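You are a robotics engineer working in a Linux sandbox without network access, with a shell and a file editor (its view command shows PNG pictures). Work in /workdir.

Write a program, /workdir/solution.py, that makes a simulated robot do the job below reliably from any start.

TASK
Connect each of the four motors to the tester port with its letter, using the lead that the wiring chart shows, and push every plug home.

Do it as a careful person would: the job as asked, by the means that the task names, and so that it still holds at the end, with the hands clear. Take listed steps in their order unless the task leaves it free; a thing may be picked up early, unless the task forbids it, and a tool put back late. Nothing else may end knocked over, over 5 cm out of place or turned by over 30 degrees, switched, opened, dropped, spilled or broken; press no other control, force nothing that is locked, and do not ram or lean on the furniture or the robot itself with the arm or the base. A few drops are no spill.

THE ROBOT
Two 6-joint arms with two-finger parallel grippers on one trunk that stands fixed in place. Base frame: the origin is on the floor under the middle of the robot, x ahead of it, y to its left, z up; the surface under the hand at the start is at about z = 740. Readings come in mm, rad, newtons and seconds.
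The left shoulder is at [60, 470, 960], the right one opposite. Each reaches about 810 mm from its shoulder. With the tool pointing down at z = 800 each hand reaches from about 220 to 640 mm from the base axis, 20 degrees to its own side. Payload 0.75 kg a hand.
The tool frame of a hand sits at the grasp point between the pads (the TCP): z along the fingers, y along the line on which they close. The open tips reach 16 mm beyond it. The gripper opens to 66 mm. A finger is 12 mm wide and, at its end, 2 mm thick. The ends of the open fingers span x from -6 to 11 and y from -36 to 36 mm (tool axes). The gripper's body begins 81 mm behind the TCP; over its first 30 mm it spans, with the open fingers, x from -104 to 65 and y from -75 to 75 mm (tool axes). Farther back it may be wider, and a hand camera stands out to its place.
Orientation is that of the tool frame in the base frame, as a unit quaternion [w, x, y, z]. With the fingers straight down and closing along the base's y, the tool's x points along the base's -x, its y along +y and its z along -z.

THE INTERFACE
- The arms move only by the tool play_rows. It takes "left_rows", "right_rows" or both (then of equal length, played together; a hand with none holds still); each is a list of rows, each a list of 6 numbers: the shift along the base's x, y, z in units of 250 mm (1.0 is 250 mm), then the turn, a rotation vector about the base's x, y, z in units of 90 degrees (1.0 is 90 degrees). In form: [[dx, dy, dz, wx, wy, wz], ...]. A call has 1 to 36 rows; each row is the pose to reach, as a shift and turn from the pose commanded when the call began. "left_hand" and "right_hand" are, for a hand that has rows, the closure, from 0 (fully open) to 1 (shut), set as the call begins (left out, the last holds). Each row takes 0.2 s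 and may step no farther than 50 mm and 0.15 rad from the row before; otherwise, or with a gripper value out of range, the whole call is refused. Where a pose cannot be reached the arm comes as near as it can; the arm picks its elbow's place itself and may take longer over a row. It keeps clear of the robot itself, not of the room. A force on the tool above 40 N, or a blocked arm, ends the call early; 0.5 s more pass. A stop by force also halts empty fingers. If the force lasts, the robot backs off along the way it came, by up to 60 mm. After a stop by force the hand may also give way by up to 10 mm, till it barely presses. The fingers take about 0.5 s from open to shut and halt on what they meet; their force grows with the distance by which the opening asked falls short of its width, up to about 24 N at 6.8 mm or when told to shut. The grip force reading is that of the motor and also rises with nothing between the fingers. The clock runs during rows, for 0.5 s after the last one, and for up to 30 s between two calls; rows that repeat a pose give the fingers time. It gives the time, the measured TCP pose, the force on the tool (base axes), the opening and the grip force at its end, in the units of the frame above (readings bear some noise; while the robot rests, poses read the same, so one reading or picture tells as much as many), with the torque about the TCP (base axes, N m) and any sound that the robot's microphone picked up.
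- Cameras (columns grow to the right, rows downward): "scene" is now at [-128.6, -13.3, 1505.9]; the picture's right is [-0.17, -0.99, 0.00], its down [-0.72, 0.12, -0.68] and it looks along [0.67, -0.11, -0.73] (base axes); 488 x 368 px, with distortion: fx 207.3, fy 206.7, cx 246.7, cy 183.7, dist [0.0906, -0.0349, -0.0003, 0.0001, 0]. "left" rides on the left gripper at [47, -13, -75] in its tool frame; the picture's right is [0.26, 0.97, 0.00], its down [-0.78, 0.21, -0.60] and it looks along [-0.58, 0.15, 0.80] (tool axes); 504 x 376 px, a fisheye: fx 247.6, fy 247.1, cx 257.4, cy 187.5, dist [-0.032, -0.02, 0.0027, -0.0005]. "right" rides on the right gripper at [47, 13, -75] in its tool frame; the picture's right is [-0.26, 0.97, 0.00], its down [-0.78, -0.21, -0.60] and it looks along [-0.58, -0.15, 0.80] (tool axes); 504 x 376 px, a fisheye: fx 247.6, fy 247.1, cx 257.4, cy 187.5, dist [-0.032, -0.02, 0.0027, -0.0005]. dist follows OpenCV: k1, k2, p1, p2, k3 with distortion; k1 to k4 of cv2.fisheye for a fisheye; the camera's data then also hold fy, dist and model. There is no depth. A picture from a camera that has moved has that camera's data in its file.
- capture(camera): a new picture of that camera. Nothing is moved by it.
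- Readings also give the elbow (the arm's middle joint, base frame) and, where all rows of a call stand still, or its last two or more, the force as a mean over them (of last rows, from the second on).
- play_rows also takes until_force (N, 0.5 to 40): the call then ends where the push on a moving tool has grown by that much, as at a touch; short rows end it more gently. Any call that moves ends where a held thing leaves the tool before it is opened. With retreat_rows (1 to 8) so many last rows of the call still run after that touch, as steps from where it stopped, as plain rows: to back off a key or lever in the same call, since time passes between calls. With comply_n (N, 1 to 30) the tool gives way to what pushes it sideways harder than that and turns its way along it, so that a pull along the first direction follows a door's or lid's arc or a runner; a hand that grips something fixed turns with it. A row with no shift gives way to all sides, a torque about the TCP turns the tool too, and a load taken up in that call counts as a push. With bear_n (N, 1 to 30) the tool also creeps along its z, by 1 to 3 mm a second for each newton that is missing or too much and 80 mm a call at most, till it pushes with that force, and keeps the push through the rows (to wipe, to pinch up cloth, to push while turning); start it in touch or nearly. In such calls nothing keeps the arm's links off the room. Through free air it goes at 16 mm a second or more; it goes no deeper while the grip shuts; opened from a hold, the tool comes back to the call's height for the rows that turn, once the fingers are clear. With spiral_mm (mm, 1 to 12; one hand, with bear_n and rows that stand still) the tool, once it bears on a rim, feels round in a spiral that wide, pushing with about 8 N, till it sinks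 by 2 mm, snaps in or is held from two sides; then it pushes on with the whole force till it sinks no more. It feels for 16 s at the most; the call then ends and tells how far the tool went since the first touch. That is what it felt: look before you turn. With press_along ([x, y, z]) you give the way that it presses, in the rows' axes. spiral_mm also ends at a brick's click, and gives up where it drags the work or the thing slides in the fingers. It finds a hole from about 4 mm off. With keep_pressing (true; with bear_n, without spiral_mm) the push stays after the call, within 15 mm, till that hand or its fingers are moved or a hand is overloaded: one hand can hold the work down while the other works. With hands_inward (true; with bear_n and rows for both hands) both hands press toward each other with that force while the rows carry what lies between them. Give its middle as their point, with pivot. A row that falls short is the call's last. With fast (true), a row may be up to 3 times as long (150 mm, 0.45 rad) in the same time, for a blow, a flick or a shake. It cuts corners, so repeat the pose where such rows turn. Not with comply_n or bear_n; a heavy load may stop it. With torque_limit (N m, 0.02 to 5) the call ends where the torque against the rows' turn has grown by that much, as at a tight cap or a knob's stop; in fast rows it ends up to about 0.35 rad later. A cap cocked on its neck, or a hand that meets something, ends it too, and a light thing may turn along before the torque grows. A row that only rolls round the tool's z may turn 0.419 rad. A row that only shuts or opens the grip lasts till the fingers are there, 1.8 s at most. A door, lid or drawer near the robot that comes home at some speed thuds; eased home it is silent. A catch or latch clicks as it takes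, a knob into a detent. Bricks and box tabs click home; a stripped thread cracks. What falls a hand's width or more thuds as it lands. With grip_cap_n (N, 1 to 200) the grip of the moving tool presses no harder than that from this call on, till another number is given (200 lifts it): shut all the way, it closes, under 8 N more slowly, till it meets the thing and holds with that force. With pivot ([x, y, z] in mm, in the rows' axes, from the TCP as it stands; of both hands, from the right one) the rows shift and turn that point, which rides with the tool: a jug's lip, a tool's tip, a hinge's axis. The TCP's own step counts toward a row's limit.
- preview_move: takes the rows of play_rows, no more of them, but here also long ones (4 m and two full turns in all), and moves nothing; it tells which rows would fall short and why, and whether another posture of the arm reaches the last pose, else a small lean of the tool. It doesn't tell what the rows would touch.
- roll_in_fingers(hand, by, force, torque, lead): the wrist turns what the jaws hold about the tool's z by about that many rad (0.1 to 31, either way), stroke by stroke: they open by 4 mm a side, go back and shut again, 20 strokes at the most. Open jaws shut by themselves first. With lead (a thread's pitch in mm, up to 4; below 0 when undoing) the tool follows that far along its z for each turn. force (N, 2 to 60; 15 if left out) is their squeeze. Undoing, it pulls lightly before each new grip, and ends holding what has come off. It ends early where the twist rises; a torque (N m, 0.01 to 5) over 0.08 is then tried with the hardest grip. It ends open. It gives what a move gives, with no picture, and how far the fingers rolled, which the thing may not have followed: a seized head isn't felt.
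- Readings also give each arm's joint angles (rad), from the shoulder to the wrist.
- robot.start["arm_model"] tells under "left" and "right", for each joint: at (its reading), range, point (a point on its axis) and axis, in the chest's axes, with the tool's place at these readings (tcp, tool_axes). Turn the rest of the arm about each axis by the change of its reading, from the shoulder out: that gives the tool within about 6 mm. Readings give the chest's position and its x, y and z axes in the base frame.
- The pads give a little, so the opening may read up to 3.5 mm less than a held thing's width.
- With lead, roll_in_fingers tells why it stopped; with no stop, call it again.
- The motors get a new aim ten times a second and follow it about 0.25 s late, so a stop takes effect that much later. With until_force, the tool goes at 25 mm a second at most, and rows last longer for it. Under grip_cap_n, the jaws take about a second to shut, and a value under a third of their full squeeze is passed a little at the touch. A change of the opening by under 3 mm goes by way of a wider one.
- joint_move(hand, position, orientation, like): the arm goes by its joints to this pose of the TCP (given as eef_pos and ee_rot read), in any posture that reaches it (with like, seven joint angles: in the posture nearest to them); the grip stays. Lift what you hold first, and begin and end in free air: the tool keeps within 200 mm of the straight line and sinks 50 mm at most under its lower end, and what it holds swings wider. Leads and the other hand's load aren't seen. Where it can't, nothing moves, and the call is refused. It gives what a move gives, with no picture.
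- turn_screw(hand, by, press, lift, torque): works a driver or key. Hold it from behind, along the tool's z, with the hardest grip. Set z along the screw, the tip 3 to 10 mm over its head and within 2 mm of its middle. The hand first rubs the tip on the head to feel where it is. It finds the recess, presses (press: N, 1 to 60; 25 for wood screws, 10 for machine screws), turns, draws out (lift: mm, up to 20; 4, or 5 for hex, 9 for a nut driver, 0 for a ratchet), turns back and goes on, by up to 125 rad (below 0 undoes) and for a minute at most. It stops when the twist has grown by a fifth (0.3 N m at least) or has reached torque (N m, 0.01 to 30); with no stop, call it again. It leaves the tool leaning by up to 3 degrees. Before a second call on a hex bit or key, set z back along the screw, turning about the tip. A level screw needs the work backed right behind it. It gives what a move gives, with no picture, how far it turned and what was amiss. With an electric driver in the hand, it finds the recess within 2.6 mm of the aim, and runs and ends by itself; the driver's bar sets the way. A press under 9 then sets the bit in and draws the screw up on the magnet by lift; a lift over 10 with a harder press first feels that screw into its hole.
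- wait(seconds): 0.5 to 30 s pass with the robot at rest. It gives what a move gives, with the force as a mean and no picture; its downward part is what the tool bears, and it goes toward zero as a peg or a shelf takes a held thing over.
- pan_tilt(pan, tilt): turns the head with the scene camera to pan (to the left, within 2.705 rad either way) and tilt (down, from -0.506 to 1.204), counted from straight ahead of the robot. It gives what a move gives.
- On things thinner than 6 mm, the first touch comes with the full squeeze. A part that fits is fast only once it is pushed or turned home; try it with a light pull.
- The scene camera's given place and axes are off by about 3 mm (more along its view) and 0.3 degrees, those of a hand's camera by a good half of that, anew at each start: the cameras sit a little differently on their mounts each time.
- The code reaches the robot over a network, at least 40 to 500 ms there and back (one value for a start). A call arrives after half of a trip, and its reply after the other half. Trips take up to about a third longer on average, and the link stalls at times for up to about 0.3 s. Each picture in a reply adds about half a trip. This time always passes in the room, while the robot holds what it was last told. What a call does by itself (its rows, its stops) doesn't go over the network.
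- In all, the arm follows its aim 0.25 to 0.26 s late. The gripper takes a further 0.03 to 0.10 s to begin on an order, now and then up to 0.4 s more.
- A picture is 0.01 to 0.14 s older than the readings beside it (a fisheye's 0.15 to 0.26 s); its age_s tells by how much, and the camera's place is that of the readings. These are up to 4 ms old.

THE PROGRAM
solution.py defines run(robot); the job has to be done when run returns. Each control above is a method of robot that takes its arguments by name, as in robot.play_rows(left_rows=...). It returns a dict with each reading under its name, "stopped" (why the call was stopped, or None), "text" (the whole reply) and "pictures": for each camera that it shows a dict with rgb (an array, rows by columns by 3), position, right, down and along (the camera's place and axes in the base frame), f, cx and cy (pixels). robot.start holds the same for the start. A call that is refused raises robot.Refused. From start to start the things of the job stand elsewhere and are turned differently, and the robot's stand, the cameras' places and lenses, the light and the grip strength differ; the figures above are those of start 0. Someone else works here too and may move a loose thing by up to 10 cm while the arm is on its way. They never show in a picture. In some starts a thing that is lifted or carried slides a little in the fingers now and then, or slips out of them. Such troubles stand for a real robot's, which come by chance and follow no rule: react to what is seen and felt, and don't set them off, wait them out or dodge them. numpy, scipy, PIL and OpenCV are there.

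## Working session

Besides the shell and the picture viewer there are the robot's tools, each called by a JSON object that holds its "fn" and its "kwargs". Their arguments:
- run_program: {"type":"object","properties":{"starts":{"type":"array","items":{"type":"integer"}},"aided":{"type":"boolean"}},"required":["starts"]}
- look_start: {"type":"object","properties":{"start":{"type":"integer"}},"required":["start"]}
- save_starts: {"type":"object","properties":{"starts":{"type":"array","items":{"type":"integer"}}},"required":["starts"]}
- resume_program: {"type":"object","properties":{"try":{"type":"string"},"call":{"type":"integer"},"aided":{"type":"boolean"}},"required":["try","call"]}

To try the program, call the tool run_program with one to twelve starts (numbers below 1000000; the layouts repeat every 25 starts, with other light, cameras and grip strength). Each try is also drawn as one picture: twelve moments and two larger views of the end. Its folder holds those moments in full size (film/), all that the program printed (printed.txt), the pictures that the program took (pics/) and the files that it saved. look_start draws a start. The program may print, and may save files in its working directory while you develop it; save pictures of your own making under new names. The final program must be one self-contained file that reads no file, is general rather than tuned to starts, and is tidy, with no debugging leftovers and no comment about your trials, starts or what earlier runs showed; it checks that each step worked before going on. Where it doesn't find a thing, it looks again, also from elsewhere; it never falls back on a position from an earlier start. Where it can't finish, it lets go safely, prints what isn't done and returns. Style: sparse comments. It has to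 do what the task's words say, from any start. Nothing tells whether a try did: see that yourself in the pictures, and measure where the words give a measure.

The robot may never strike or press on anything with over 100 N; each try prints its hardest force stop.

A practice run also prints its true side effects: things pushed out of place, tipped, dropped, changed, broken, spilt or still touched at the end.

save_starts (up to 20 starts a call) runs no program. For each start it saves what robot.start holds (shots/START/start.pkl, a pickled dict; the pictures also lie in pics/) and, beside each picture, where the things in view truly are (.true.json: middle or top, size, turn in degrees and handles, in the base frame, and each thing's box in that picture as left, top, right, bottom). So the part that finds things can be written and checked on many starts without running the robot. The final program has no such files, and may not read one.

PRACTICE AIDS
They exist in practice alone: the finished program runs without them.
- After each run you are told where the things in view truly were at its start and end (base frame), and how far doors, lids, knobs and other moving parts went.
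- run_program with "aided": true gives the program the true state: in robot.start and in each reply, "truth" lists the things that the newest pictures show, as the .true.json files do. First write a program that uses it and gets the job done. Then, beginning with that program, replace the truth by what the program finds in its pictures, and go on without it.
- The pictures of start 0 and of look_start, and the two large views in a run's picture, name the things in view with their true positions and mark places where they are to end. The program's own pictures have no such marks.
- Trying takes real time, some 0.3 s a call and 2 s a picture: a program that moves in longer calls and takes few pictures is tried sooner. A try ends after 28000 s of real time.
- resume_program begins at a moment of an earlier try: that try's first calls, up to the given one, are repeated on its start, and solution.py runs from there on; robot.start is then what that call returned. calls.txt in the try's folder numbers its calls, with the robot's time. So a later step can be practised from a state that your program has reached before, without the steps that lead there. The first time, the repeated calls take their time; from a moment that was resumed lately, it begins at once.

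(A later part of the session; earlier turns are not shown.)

View /workdir/v/m.png

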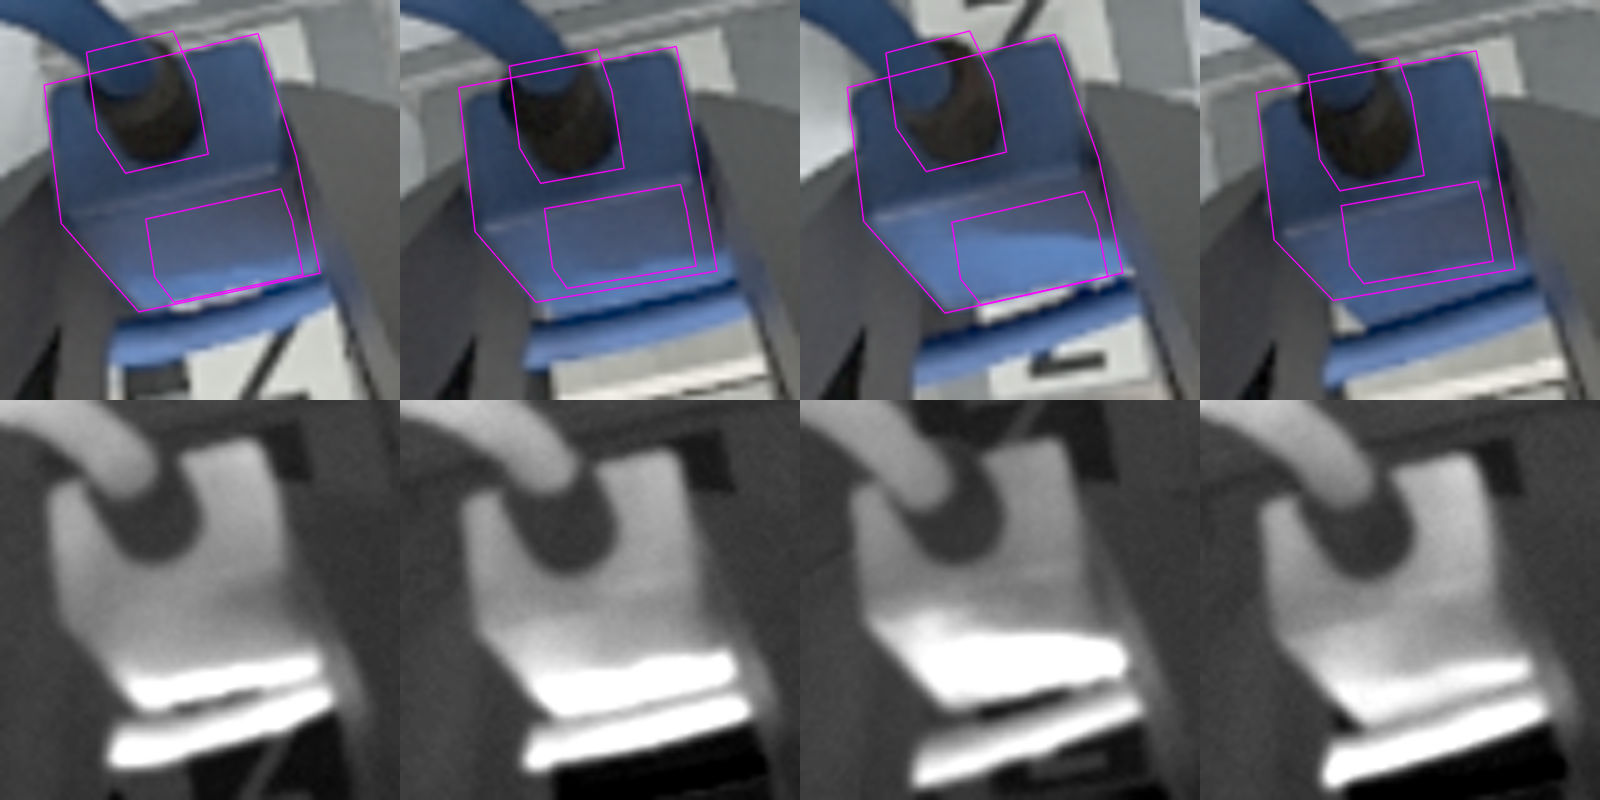

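View /workdir/v/m2.png

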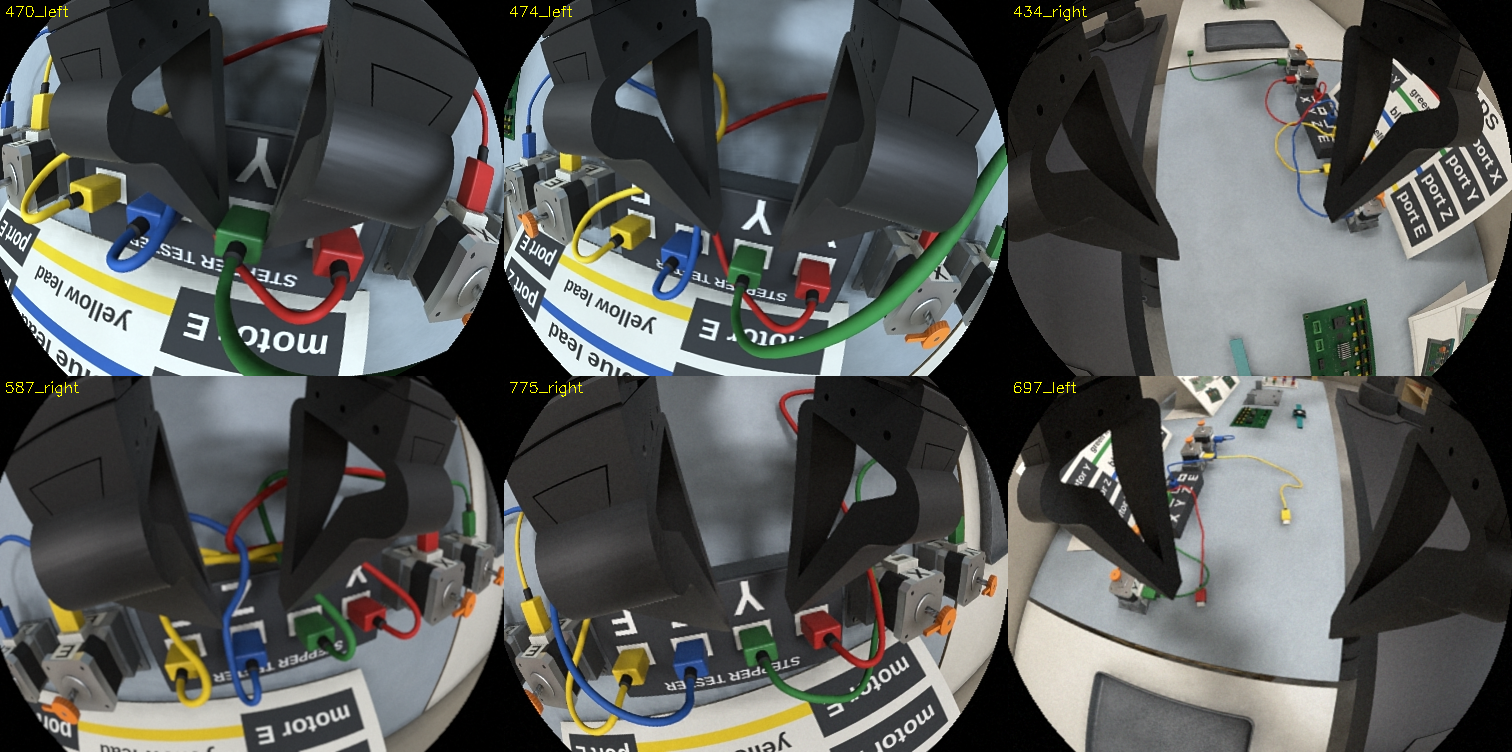

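```bash
cd /workdir; wc -l src/*; cat src/a_geom* src/b_view*
```

```text
   99 src/a_geom.py
  145 src/b_view.py
  218 src/c_rig.py
  151 src/d_plug.py
  282 src/e_arm.py
  133 src/f_room.py
  163 src/g_plan.py
  236 src/z_job.py
 1427 total
"""Connects each motor to the tester port with its letter, by the lead that the chart shows."""
from collections import namedtuple
from contextlib import suppress
from itertools import combinations, islice, product

import cv2
import numpy as np
from scipy.optimize import linear_sum_assignment
from scipy.spatial.transform import Rotation

X, Y, Z = np.eye(3)
DEG = np.pi / 180
TABLE = 740.0


class Mishap(Exception):
    """A step did not go as planned."""


def unit(v):
    return np.asarray(v, float) / (np.linalg.norm(v) + 1e-12)


def norm(v):
    return float(np.linalg.norm(v))


def skew(v):
    return np.array([[0, -v[2], v[1]], [v[2], 0, -v[0]], [-v[1], v[0], 0]])


def rot(vector):
    return cv2.Rodrigues(np.asarray(vector, float))[0]


def rotvec(R):
    return Rotation.from_matrix(R).as_rotvec()


def squared_up(R):
    u, _, vt = np.linalg.svd(R)
    return u @ vt


def angle_about(axis, a, b):
    return np.arctan2(axis @ skew(a) @ b, a @ b - (a @ axis) * (b @ axis))


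def corners(low, high):
    return np.array([[x, y, z] for x in (low[0], high[0]) for y in (low[1], high[1])
                     for z in (low[2], high[2])], float)


def lattice(low, high, step):
    axes = [np.linspace(a, b, int(np.ceil((b - a) / step)) + 1) for a, b in zip(low, high)]
    return np.array(list(product(*axes)))


class Pose:
    def __init__(self, p, R=np.eye(3)):
        self.p, self.R = np.array(p, float), np.array(R, float)

    def __matmul__(self, other):
        return Pose(self.p + self.R @ other.p, self.R @ other.R)

    def __call__(self, points):
        return np.asarray(points, float) @ self.R.T + self.p

    def inv(self):
        return Pose(-self.p @ self.R, self.R.T)

    def shifted(self, d):
        return Pose(self.p + d, self.R)

    def nudged(self, twist):
        return Pose(self.p + twist[:3], rot(twist[3:]) @ self.R)

    def minus(self, other):
        return np.r_[self.p - other.p, rotvec(self.R @ other.R.T)]


def robust_fit(residuals, start, covariance, scale=2.0):
    """Fits parameters with a zero-mean prior to outlier-ridden rows of residuals."""
    white = np.linalg.inv(np.linalg.cholesky(covariance))
    step = 1e-3 * np.sqrt(np.diag(covariance))
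    x = np.array(start, float)
    for _ in range(6):
        r = residuals(x)
        size = np.linalg.norm(r, axis=1, keepdims=True)
        weight = 1 / np.sqrt(1 + (size / max(scale, 1.5 * np.median(size))) ** 2)
        J = np.array([((residuals(x + d) - r) * weight).ravel() for d in np.diag(step)]).T / step
        information = J.T @ J + white.T @ white
        change = np.linalg.solve(information, J.T @ (r * weight).ravel() + white.T @ white @ x)
        x -= change
        if change @ information @ change < 0.01:
            break
    return x, np.linalg.inv(information)


# Hue, its spread (degrees) and saturation, with the bench mat taken as grey.
COLOURS = {'red': (2, 13, 0.58), 'yellow': (46, 13, 0.6), 'green': (119, 28, 0.36), 'blue': (221, 28, 0.42),
           'orange': (23, 10, 0.65)}
LEADS = ('red', 'yellow', 'green', 'blue')
CHROMA = np.array([[1, -0.5, -0.5], [0, 0.866, -0.866]], np.float32)


class View:
    """A picture, its lens and the best estimate of the camera's pose."""
    ray_tables = {}

    def __init__(self, picture):
        self.rgb = np.asarray(picture['rgb'], np.float32)
        self.grey = self.rgb.mean(2)
        self.size = np.array(self.grey.shape[::-1])
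        self.f = np.array([picture['f'], picture.get('fy', picture['f'])])
        self.c = np.array([picture['cx'], picture['cy']])
        self.k = np.array(picture['dist'], float)
        self.fisheye = picture['model'] == 'fisheye'
        axes = np.array([picture['right'], picture['down'], picture['along']], float)
        self.read = self.pose = Pose(picture['position'], squared_up(axes.T))
        lens = (*self.f, *self.c, *self.k)
        if lens not in self.ray_tables:
            self.ray_tables[lens] = self.unproject(np.dstack(np.meshgrid(*map(np.arange, self.size))))
        self.rays = self.ray_tables[lens]
        self.open = self.clear = self.rays[..., 2] > (0.56 if self.fisheye else 0)
        self.white = np.full(3, 170, np.float32)
        self.maps = {}

    def pixels(self, P):
        k = self.k
        if self.fisheye:
            r = np.maximum(np.hypot(P[..., 0], P[..., 1]), 1e-9)
            t = np.arctan2(r, P[..., 2])
            gain = t / r * np.polyval([*k[::-1], 1], np.minimum(t, 1.4) ** 2)
            return P[..., :2] * gain[..., None] * self.f + self.c
        m = P[..., :2] / np.maximum(P[..., 2:], 1e-6)
        r2 = np.minimum((m * m).sum(-1, keepdims=True), 2.5)
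        tangential = 2 * m * (m @ k[3:1:-1])[..., None] + r2 * k[3:1:-1]
        return (m * np.polyval([k[4], k[1], k[0], 1], r2) + tangential) * self.f + self.c

    def unproject(self, uv):
        m = (uv - self.c) / self.f
        for _ in range(20):
            t = np.linalg.norm(m, axis=-1, keepdims=True) + 1e-9
            t_ray = t if self.fisheye else np.arctan(t)
            ray = np.concatenate([m / t * np.sin(t_ray), np.cos(t_ray)], -1)
            m = m + 0.8 * (uv - self.pixels(ray)) / self.f
        return ray

    def project(self, points, pose=None):
        pose = pose or self.pose
        return self.pixels((np.asarray(points, float) - pose.p) @ pose.R)

    def on_level(self, uv, z):
        d = self.pose.R @ self.unproject(np.asarray(uv, float))
        return self.pose.p + d * (z - self.pose.p[2]) / min(d[2], -1e-3)

    def sample(self, image, uv):
        maps = np.asarray(uv, np.float32)
        flat = maps.reshape(-1, maps.shape[-2] if maps.ndim > 2 else 1, 2)
        out = cv2.remap(np.asarray(image, np.float32), flat, None, cv2.INTER_LINEAR)
        return out.reshape(maps.shape[:-1] + image.shape[2:])

    def sees(self, points):
        return self.sample(self.clear, self.project(points)) > 0.99

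    def balance(self, points):
        """Takes the white balance from those points of the mat that are in view."""
        values = self.sample(self.rgb, self.project(points))[self.sees(points)]
        values = values[values.max(1) < 252]
        if len(values) > 60:
            light = values.sum(1)
            self.white = np.median(values[light >= np.percentile(light, 40)], 0)
            self.maps = {}
        return len(values) > 60

    def tint(self, colour):
        """Linear in the pixel values, so blur does not shift its edges."""
        hue = COLOURS[colour][0] * DEG
        return (self.rgb / self.white) @ (np.float32([np.cos(hue), np.sin(hue)]) @ CHROMA)

    def share(self, colour):
        """How much of each pixel has this colour, from 0 to 1."""
        if colour not in self.maps:
            n = cv2.GaussianBlur(self.rgb, (0, 0), 0.7) / self.white
            chroma = n @ CHROMA.T
            hue, spread, saturation = COLOURS[colour]
            off = (np.arctan2(chroma[..., 1], chroma[..., 0]) / DEG - hue + 180) % 360 - 180
            strength = np.linalg.norm(chroma, axis=2) / (n.max(2) + 0.15) / saturation
            gate = np.exp(-(off / spread) ** 4)
            self.maps[colour] = (np.clip((strength - 0.15) / 0.7, 0, 1) * gate).astype(np.float32)
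        return self.maps[colour]

    def leads(self):
        """The pixels on and next to any lead."""
        if LEADS not in self.maps:
            self.maps[LEADS] = cv2.dilate(np.uint8(sum(map(self.share, LEADS)) > 0.45), np.ones((5, 5))) > 0
        return self.maps[LEADS]

    def silhouette(self, solids, grow=0, pose=None):
        """The pixels that convex solids, each given by its corners, cover."""
        mask = np.zeros(self.grey.shape, np.uint8)
        for points in solids:
            hull = cv2.convexHull(np.int32(np.clip(self.project(points, pose), -3000, 3000) * 8))
            cv2.fillConvexPoly(mask, hull, 1, shift=3)
            if grow:
                cv2.polylines(mask, [hull], True, 1, 2 * grow, shift=3)
        return mask > 0

    def hide(self, solids, grow=3):
        self.clear = self.clear & ~self.silhouette(solids, grow)


def correlate(image, template, mask):
    """Normalised correlation of a masked template at every place in the image."""
    def slide(a, b):
        return cv2.matchTemplate(a, b.astype(np.float32), cv2.TM_CCORR)
    count = mask.sum()
    centred = (template - template[mask].mean()) * mask
    spread = np.maximum(slide(image * image, mask) - slide(image, mask) ** 2 / count, 0)
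    return slide(image, centred) / np.sqrt((spread + 16 * count) * ((centred ** 2).sum() + 1e-6))


def summit(scores, least):
    """The best place in a map of scores, to a fraction of a pixel from its middle, and its score."""
    i, j = np.unravel_index(scores.argmax(), scores.shape)
    n = scores[max(i - 1, 0):i + 2, max(j - 1, 0):j + 2]
    if scores[i, j] < least or n.shape != (3, 3):
        return None
    mixed = (n[0, 0] + n[2, 2] - n[0, 2] - n[2, 0]) / 4
    curve = np.array([[n[1] @ [1, -2, 1], mixed], [mixed, n[:, 1] @ [1, -2, 1]]])
    if np.linalg.eigvalsh(curve)[1] > -0.003:
        return None
    offset = np.linalg.solve(curve, [(n[1, 0] - n[1, 2]) / 2, (n[0, 1] - n[2, 1]) / 2])
    return np.array([j, i]) - len(scores) // 2 + np.clip(offset, -1, 1), scores[i, j]


def cut(image, low, high):
    """The part of an image between two corners, black beyond its border."""
    shift = np.float32([[1, 0, -low[0]], [0, 1, -low[1]]])
    size = tuple(int(v) for v in np.subtract(high, low))
    return cv2.warpAffine(np.asarray(image, np.float32), shift, size, flags=cv2.INTER_NEAREST)
```

```bash
cd /workdir; cat src/c_rig* src/d_plug*
```

```text
# The test rig, measured from the middle of the row of ports at bench level.
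PORT_Y, PORT_Z = (57.0, 19.0, -19.0, -57.0), 35.0
MOTOR_Y, SOCKET_X, SOCKET_Z = (210.2, 128.0, -128.0, -210.2), -27.3, 37.9
LABEL_X, FLAG_Z = -21.4, 90.0
LETTERS = 'XYZE'
Site = namedtuple('Site', 'kind index')
SITES = [Site(kind, i) for kind in ('motor', 'port') for i in range(4)]
GLYPHS = {
    'X': [(25, -50), (0, -10), (-25, -50), (-47, -50), (-13, 3), (-44, 50), (-22, 50), (0, 15),
          (22, 50), (44, 50), (14, 3), (47, -50)],
    'Y': [(10, -9), (10, -50), (-10, -50), (-10, -9), (-46, 50), (-24, 50), (0, 8), (24, 50), (46, 50)],
    'Z': [(40, -50), (-40, -50), (-40, -35), (14, 34), (-35, 34), (-35, 50), (37, 50), (37, 35),
          (-17, -34), (40, -34)],
    'E': [(-39, -50), (-39, 50), (40, 50), (40, 34), (-18, 34), (-18, 9), (36, 9), (36, -8),
          (-18, -8), (-18, -34), (43, -34), (43, -50)]}
TEXELS = 8


def rectangle(width, height):
    return np.array([(-width, -height), (width, -height), (width, height), (-width, height)]) / 2


def pattern(ground, *outlines):
    """A texture, 40 mm square, whose shade flips inside each of the nested outlines."""
    side = 40 * TEXELS + 1
    image = np.full((4 * side, 4 * side), 255 * ground, np.uint8)
    for i, outline in enumerate(outlines):
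        cv2.fillPoly(image, [np.int32((outline + 20) * TEXELS * 4 + 2)], 255 * ((ground + i + 1) % 2))
    return cv2.resize(image, (side, side), interpolation=cv2.INTER_AREA).astype(np.float32) / 255


def glyph(letter, width, height):
    return np.array(GLYPHS[letter]) * [width / 100, height / 100]


def distinctness(scores):
    second, best = np.sort(scores)[-2:]
    return min(best - second, best - 0.6)


def assign(scores):
    """One letter for each row of scores, or none if the reading is in doubt."""
    rows, columns = linear_sum_assignment(scores, maximize=True)
    sure = sum(np.argmax(scores[i]) == j and distinctness(scores[i]) > 0.1 for i, j in zip(rows, columns))
    return [LETTERS[j] for j in columns] if sure == len(rows) else []


class Mark:
    """A flat light-and-dark pattern on the rig."""

    def __init__(self, kind, index, pose, size, texture):
        self.kind, self.index, self.pose, self.size, self.texture = kind, index, pose, size, texture

    def expect(self, view):
        """Where and how the mark should appear: box corners, picture and mask."""
        eye = self.pose.inv() @ view.pose
        if eye.p[2] < 0.2 * norm(eye.p) or -eye.p @ eye.R[:, 2] < 0.5 * norm(eye.p):
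            return None
        uv = view.project(self.pose(np.c_[rectangle(*self.size), np.zeros(4)]))
        low = np.maximum(uv.min(0).astype(int) - 3, 0)
        high = np.minimum(uv.max(0).astype(int) + 5, view.size)
        if min(high - low) < 10:
            return None
        box = np.s_[low[1]:high[1], low[0]:high[0]]
        d = view.rays[box] @ eye.R.T
        slope = (d[..., :2] / np.maximum(-d[..., 2:], 1e-3)).astype(np.float32)
        place = (eye.p[:2] + slope * eye.p[2]).astype(np.float32)
        fine = (cv2.resize(place, None, fx=4, fy=4) + 20) * TEXELS
        image = cv2.remap(self.texture, fine, None, cv2.INTER_LINEAR, borderMode=cv2.BORDER_REPLICATE)
        image = cv2.GaussianBlur(cv2.resize(image, place.shape[1::-1], interpolation=cv2.INTER_AREA), (0, 0), 1)
        mask = (np.abs(place) < np.array(self.size) / 2).all(2)
        if self.kind == 'foot label':
            mask &= place[..., 1] - 6 * slope[..., 1] < 12
        whole = mask.sum()
        mask &= view.clear[box] & ~view.leads()[box]
        if mask.sum() < max(40, min(0.5 * whole, 600)) or image[mask].std() < 0.15:
            return None
        return low, high, image, mask

    def scores(self, view, reach):
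        expected = self.expect(view)
        if expected is None:
            return None
        low, high, image, mask = expected
        return correlate(cut(view.grey, low - reach, high + reach), image, mask)

    def spot(self, view, reach, least):
        """The mark's middle in the picture and its uncertainty, or None."""
        scores = self.scores(view, reach)
        best = None if scores is None else summit(scores, least)
        return best and (view.project(self.pose.p) + best[0], 0.15 + 4 * (1 - best[1]))


class Rig:
    LEVEL = np.array([-Y, X, Z]).T
    UPRIGHT = np.array([-Y, Z, -X]).T

    def __init__(self, pose):
        self.pose = pose
        self.letters, self.evidence = {}, {site: np.zeros(4) for site in SITES}
        hole = rectangle(13.8, 6.8)
        port, socket = pattern(0, rectangle(23, 17), hole), pattern(1, hole)
        self.marks = []
        for i in range(4):
            self.add('port', i, (0, PORT_Y[i], PORT_Z), self.LEVEL, (30, 24), port)
            self.add('socket', i, (SOCKET_X, MOTOR_Y[i], SOCKET_Z), self.UPRIGHT, (20.5, 14.5), socket)
        self.mat = pose([(x, y, 0) for x in range(-300, -45, 8) for y in range(-330, 290, 8)])

    def add(self, kind, index, place, axes, size, texture):
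        self.marks.append(Mark(kind, index, self.pose @ Pose(place, axes), size, texture))

    def lettering(self, site, letter):
        """The marks that this letter would make at a port or a motor."""
        kind, i = site
        if kind == 'port':
            specs = [('port letter', (-25.4, PORT_Y[i], PORT_Z), self.LEVEL, (28, 24), 0, (19.6, 20))]
        else:
            specs = [('head label', (LABEL_X, MOTOR_Y[i], 57), self.UPRIGHT, (18.5, 17), 1, (13.5, 14.2)),
                     ('foot label', (LABEL_X, MOTOR_Y[i], 16), self.UPRIGHT, (23, 18), 1, (14.5, 15.2))]
        return [Mark(name, i, self.pose @ Pose(place, axes), size, pattern(ground, glyph(letter, *type_size)))
                for name, place, axes, size, ground, type_size in specs]

    def read(self, view):
        """Reads the letters in view; returns whether all are known."""
        for site in SITES:
            for marks in zip(*(self.lettering(site, letter) for letter in LETTERS)):
                maps = [mark.scores(view, 2) for mark in marks]
                if all(m is not None for m in maps):
                    self.evidence[site] = max(self.evidence[site], np.max(maps, (1, 2)), key=distinctness)
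        for sites in (SITES[:4], SITES[4:]):
            if sites[0] not in self.letters:
                for site, letter in zip(sites, assign([self.evidence[site] for site in sites])):
                    self.name(site, letter)
        return len(self.letters) == len(SITES)

    def name(self, site, letter):
        self.letters[site] = letter
        self.marks += self.lettering(site, letter)

    def site(self, kind, letter):
        return next(site for site in SITES if site.kind == kind and self.letters[site] == letter)

    def mouth(self, site):
        """A socket's mouth, with the axes of a plug in it: along, across, and its top."""
        kind, i = site
        if kind == 'port':
            return self.pose @ Pose((0, PORT_Y[i], PORT_Z), np.array([-Z, -Y, -X]).T)
        return self.pose @ Pose((SOCKET_X, MOTOR_Y[i], SOCKET_Z))

    def search(self, view, reach, rolls):
        """Matches all marks together, for a camera whose pose is only roughly known."""
        start, best = view.pose, (0, [])
        for roll in rolls:
            view.pose = start @ Pose((0, 0, 0), rot(Z * roll * DEG))
            maps = [(m, np.maximum(s, 0) ** 3) for m in self.marks if (s := m.scores(view, reach)) is not None]
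            if not maps:
                continue
            total = cv2.GaussianBlur(sum(cv2.dilate(s, np.ones((5, 5))) for _, s in maps), (0, 0), 1)
            if total.max() > best[0]:
                low = np.array(cv2.minMaxLoc(total)[3]) - 4
                peaks = [(m, cv2.minMaxLoc(cut(s, low, low + 9))) for m, s in maps]
                best = total.max(), [(m, view.project(m.pose.p) + low + peak[3] - reach, 1.5)
                                     for m, peak in peaks if peak[1] > 0.65 ** 3]
        view.pose = start
        return best[1]

    def sightings(self, view, reach, least):
        return [(m, *seen) for m in self.marks if (seen := m.spot(view, reach, least))]


def find_rig(view):
    """The rig's pose from the orange flags on its motors, or None."""
    pitch = 3.0
    xs, ys = np.arange(380, 700, pitch), np.arange(-520, 520, pitch)
    grid = np.dstack([*np.meshgrid(xs, ys), np.full((len(ys), len(xs)), TABLE + FLAG_Z)])
    orange = cv2.GaussianBlur(view.sample(view.share('orange'), view.project(grid)), (0, 0), 6 / pitch)
    peaks = (orange == cv2.dilate(orange, np.ones((11, 11)))) & (orange > 0.12)
    flags, best = grid[peaks][np.argsort(-orange[peaks])[:10], :2], (np.inf, None)
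    for four in combinations(sorted(flags, key=lambda flag: -flag[1]), 4):
        middle = np.mean(four, 0)
        along = unit(np.array(MOTOR_Y) @ (four - middle))
        miss = np.abs(four - middle - np.outer(MOTOR_Y, along)).max()
        if miss < min(12, best[0]):
            best = miss, Pose((*middle, TABLE), rot(Z * np.arctan2(-along[0], along[1])))
    return best[1]


def read_chart(view, rig):
    """For each coloured bar of the chart in view, how well each letter fits the motor's box at its left end."""
    board = rig.pose @ Pose((172, 0, 133), rot(Y * 30 * DEG) @ Rig.UPRIGHT)
    across, up = np.meshgrid(np.arange(-380, 200), np.arange(200, -200, -1))
    uv = view.project(board(np.dstack([across, up, 0 * up])))
    clear = view.sample(view.clear, uv) > 0.99
    bars = {}
    for colour in LEADS:
        mask = np.uint8((view.sample(view.share(colour), uv) > 0.5) & clear)
        count, labels, stats, _ = cv2.connectedComponentsWithStats(cv2.morphologyEx(mask, cv2.MORPH_OPEN, np.ones((5, 9))))
        long = [i for i in range(1, count) if stats[i, 2] > 36 and 6 < stats[i, 4] / stats[i, 2] < 22]
        if long:
            rows, columns = np.nonzero(labels == min(long, key=lambda i: stats[i, 0]))
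            slope = np.polyfit(columns, rows, 1)
            left = np.percentile(columns, 1)
            bars[colour] = np.array([left, np.polyval(slope, left)]), slope[0]
    if len(bars) < 3:
        return {}
    ends = np.array(sorted((end for end, _ in bars.values()), key=lambda end: end[1]))
    row = min(np.diff(ends, axis=0), key=norm) / 63
    along = unit([1, np.median([slope for _, slope in bars.values()])]) * norm(row)
    grey, scores = view.sample(view.grey, uv), {}
    letters = [cv2.GaussianBlur(pattern(0, glyph(letter, 16.5, 18.5)), (0, 0), 1.3 * TEXELS)
               [::-TEXELS, ::TEXELS][6:-6, 8:-8] for letter in LETTERS]
    for colour, (end, _) in bars.items():
        warp = np.c_[along, row, end - 39 * along - 28 * row]
        box = cv2.warpAffine(grey, warp, (41, 41), flags=cv2.WARP_INVERSE_MAP | cv2.INTER_LINEAR)
        scores[colour] = np.array([correlate(box, letter, letter > -1).max() for letter in letters])
    return scores


# A plug's axes: x toward its nose, y across its width, z through its thickness.
BODY_LOW, BODY_HIGH, ROUNDING = np.array([-16.0, -8.1, -5.65]), np.array([7.0, 8.1, 5.65]), 0.5
NOSE_LOW, NOSE_HIGH = np.array([7.0, -6.2, -2.8]), np.array([15.0, 6.2, 2.8])
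BOOT_LOW, BOOT_HIGH = np.array([-23.5, -3.0, -3.0]), np.array([-16.0, 3.0, 3.0])
BODY = corners(BODY_LOW, BODY_HIGH)
NOSE, BOOT = corners(NOSE_LOW, NOSE_HIGH), corners(BOOT_LOW, BOOT_HIGH)
STUB = corners((-36, -1.6, -2.6), (-24, 1.6, 0.6))
SEATED, TOUCHING = Pose(-8.0 * X), Pose(-15.0 * X)


def lying(place, heading, on_edge=False):
    R = rot(Z * heading) @ rot(X * np.pi / 2 * on_edge)
    return Pose((place[0], place[1], TABLE + (8.5 if on_edge else 6.0)), R)


def crosses(eye, points, low, high):
    """Whether the sight lines from the eye to the points pass through a box."""
    d = points - eye + 1e-9
    a, b = (low - eye) / d, (high - eye) / d
    enter, leave = np.minimum(a, b).max(-1), np.maximum(a, b).min(-1)
    return (enter < leave) & (enter < 1) & (leave > 0)


def sketch(view, pose, low, high):
    """Blurred silhouettes of a plug's body, lead, nose and boot in a box of the picture."""
    size = tuple(int(v) for v in high - low)
    labels = np.zeros((size[1] * 3, size[0] * 3), np.uint8)
    parts = sorted(enumerate((BODY, STUB, NOSE, BOOT), 1),
                   key=lambda part: -norm(pose(part[1].mean(0)) - view.pose.p))
    for label, points in parts:
        uv = (view.project(pose(points)) - low) * 3 + 1
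        cv2.fillConvexPoly(labels, cv2.convexHull(np.int32(np.clip(uv, -3000, 3000) * 8)), label, shift=3)
    layers = np.dstack([labels == i for i in (1, 2, 3, 4)]).astype(np.float32)
    return cv2.GaussianBlur(cv2.resize(layers, size, interpolation=cv2.INTER_AREA), (0, 0), 1.1)


def match_plug(view, colour, pose, slack):
    """Slides a plug of this pose by up to slack mm over the picture: best score and shift."""
    scale = view.f[0] / norm(pose.p - view.pose.p)
    uv = view.project(pose(np.vstack([NOSE, BODY, STUB])))
    rim, reach = int(2 + 4 * scale), int(1 + slack * scale)
    low, high = uv.min(0).astype(int) - rim - 1, uv.max(0).astype(int) + rim + 3
    if max(high - low) > 350:
        return 0.0, np.zeros(2)
    shrink = max(1, int(scale))
    layers = sketch(view, pose, low, high)
    solid = np.uint8(layers[..., [0, 2, 3]].sum(2) > 0.3)
    window = np.maximum(cv2.dilate(solid, np.ones((2 * rim + 1,) * 2)), layers[..., 1] > 0.1)
    shape = layers[..., 0] + 0.8 * layers[..., 1]
    seen, share, light = (cut(image, low - reach, high + reach) for image in
                          (view.clear, view.share(colour), view.rgb.min(2) / view.white.min()))

    def slide(image, kernel):
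        return cv2.matchTemplate(image[::shrink, ::shrink], np.float32(kernel[::shrink, ::shrink]), cv2.TM_CCORR)
    share, area = share * seen, (shape[::shrink, ::shrink] ** 2).sum()
    expected = 0.8 * slide(seen, shape ** 2) + 0.2 * area
    score = 2 * slide(share, shape) / (expected + slide(share * share, window) + 1e-6)
    nose, boot = ((slide(np.minimum(light, 1.3) * seen, layers[..., i]) + 1.5) / (slide(seen, layers[..., i]) + 2)
                  for i in (2, 3))
    score *= 0.85 + 0.15 * np.clip(1.5 * (nose - boot), -1, 1)
    _, best, _, at = cv2.minMaxLoc(score)
    return best, np.array(at) * shrink - reach


def find_plugs(view, colour, low, high, edgewise=False):
    """Plugs of a colour that lie on the bench within a rectangle: (score, pose), best first."""
    pitch = 2.0
    xs, ys = (np.arange(a - 30, b + 30, pitch) for a, b in zip(low, high))
    grid = np.dstack([*np.meshgrid(xs, ys), np.full((len(ys), len(xs)), TABLE + 7)])
    top = view.sample(view.share(colour) * view.clear, view.project(grid))
    blob = cv2.GaussianBlur(top, (0, 0), 5 / pitch) - cv2.GaussianBlur(top, (0, 0), 22 / pitch)
    blob *= (grid[..., :2] >= low).all(2) & (grid[..., :2] <= high).all(2)
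    peaks = np.argwhere((blob == cv2.dilate(blob, np.ones((11, 11)))) & (blob > 0.16))
    found = []
    for i, j in sorted(peaks, key=lambda at: -blob[tuple(at)])[:5]:
        def trial(place, heading, on_edge, slack):
            pose = lying(place, heading, on_edge) @ Pose(4.5 * X)
            score, shift = match_plug(view, colour, pose, slack)
            middle = pose(-4.5 * X)
            return score, view.on_level(view.project(middle) + shift, middle[2]), heading, on_edge
        best = max((trial(grid[i, j], h * DEG, False, 9) for h in range(0, 360, 15)), key=lambda t: t[0])
        score, place, heading, on_edge = max(
            (trial(best[1], best[2] + h * DEG, e, 4) for h in range(-12, 13, 4) for e in range(1 + edgewise)),
            key=lambda t: t[0])
        pose = lying(place, heading, on_edge) @ Pose(4.5 * X)
        found.append((score, pose))
    found.sort(key=lambda f: -f[0])
    return [f for n, f in enumerate(found) if all(norm(f[1].p - g[1].p) > 16 for g in found[:n])]


def outline(eye):
    """Points on the outline of a plug's body as seen from the eye, and their outward normals."""
    low, high = BODY_LOW + ROUNDING, BODY_HIGH - ROUNDING
    points, normals = [], []
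    for k in range(3):
        i, j = (k + 1) % 3, (k + 2) % 3
        for a, sa in ((low[i], -1), (high[i], 1)):
            for b, sb in ((low[j], -1), (high[j], 1)):
                if (sa * (eye[i] - a) > 0) != (sb * (eye[j] - b) > 0):
                    p = np.zeros((int(high[k] - low[k]) - 1, 3))
                    p[:, i], p[:, j], p[:, k] = a, b, np.linspace(low[k] + 1, high[k] - 1, len(p))
                    n = unit(np.cross(np.eye(3)[k], p[0] - eye))
                    n *= np.sign(n[i] * sa + n[j] * sb)
                    points.append(p + ROUNDING * n)
                    normals.append(np.tile(n, (len(p), 1)))
    points, normals = np.vstack(points), np.vstack(normals)
    hidden = (crosses(eye, points, NOSE_LOW - [-1, 1, 1], NOSE_HIGH + 1)
              | crosses(eye, points, BOOT_LOW - [15, 1, 1], BOOT_HIGH + [-1, 1, 1]))
    return points[~hidden], normals[~hidden]


def fit_plug(view, colour, prior, spread, start=None, reaches=(7, 4, 3)):
    """Fits a plug's outline; spread is the prior's uncertainty in the plug's axes (mm, degrees).

    Returns the pose and the length of outline, in mm, that agrees with it."""
    tint, share = view.tint(colour), view.share(colour)
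    covariance = np.diag(np.r_[spread[:3], np.multiply(spread[3:], DEG)] ** 2)
    x = (prior.inv() @ (start or prior)).minus(Pose((0, 0, 0)))

    def placed(x):
        return prior @ Pose(x[:3], rot(x[3:]))
    for reach in reaches:
        pose = placed(x)
        points, normals = outline(pose.inv()(view.pose.p))
        uv = view.project(pose(points))
        out = view.project(pose(points + 0.3 * normals)) - uv
        out /= np.linalg.norm(out, axis=1, keepdims=True)
        steps = np.arange(-reach - 2, reach + 2.1, 0.5)
        line = uv[:, None] + steps[:, None] * out[:, None]
        side = out[:, None, ::-1] * [1, -1]
        profile = sum(view.sample(tint, line + s * side) for s in (-1, 0, 1)) / 3
        drop = cv2.GaussianBlur(profile[:, :-4] - profile[:, 4:], (5, 1), 1.2)
        member = view.sample(share, line)
        leaves = cv2.dilate(member[:, :-4] - member[:, 4:], np.ones((1, 7))) > 0.2
        at = np.clip((drop * leaves).argmax(1), 1, drop.shape[1] - 2)
        row = np.arange(len(at))
        a, b, c = (drop[row, at + d] for d in (-1, 0, 1))
        good = (b > 0.03) & (b >= a) & (b >= c) & leaves[row, at]
        for d in (-3, 3):
            good &= view.sample(view.open, line[row, at + 2] + d * out) > 0.99
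        if good.sum() < 12:
            return pose, 0
        edge = uv + out * (steps[at + 2] + 0.25 * (a - c) / np.minimum(a - 2 * b + c, -1e-6))[:, None]
        points, edge, out = points[good], edge[good], out[good]

        def misses(x):
            return ((view.project(placed(x)(points)) - edge) * out).sum(1, keepdims=True) / 0.6
        x, _ = robust_fit(misses, x, covariance, 1.0)
    return placed(x), int((np.abs(misses(x)) < 1.5).sum())
```

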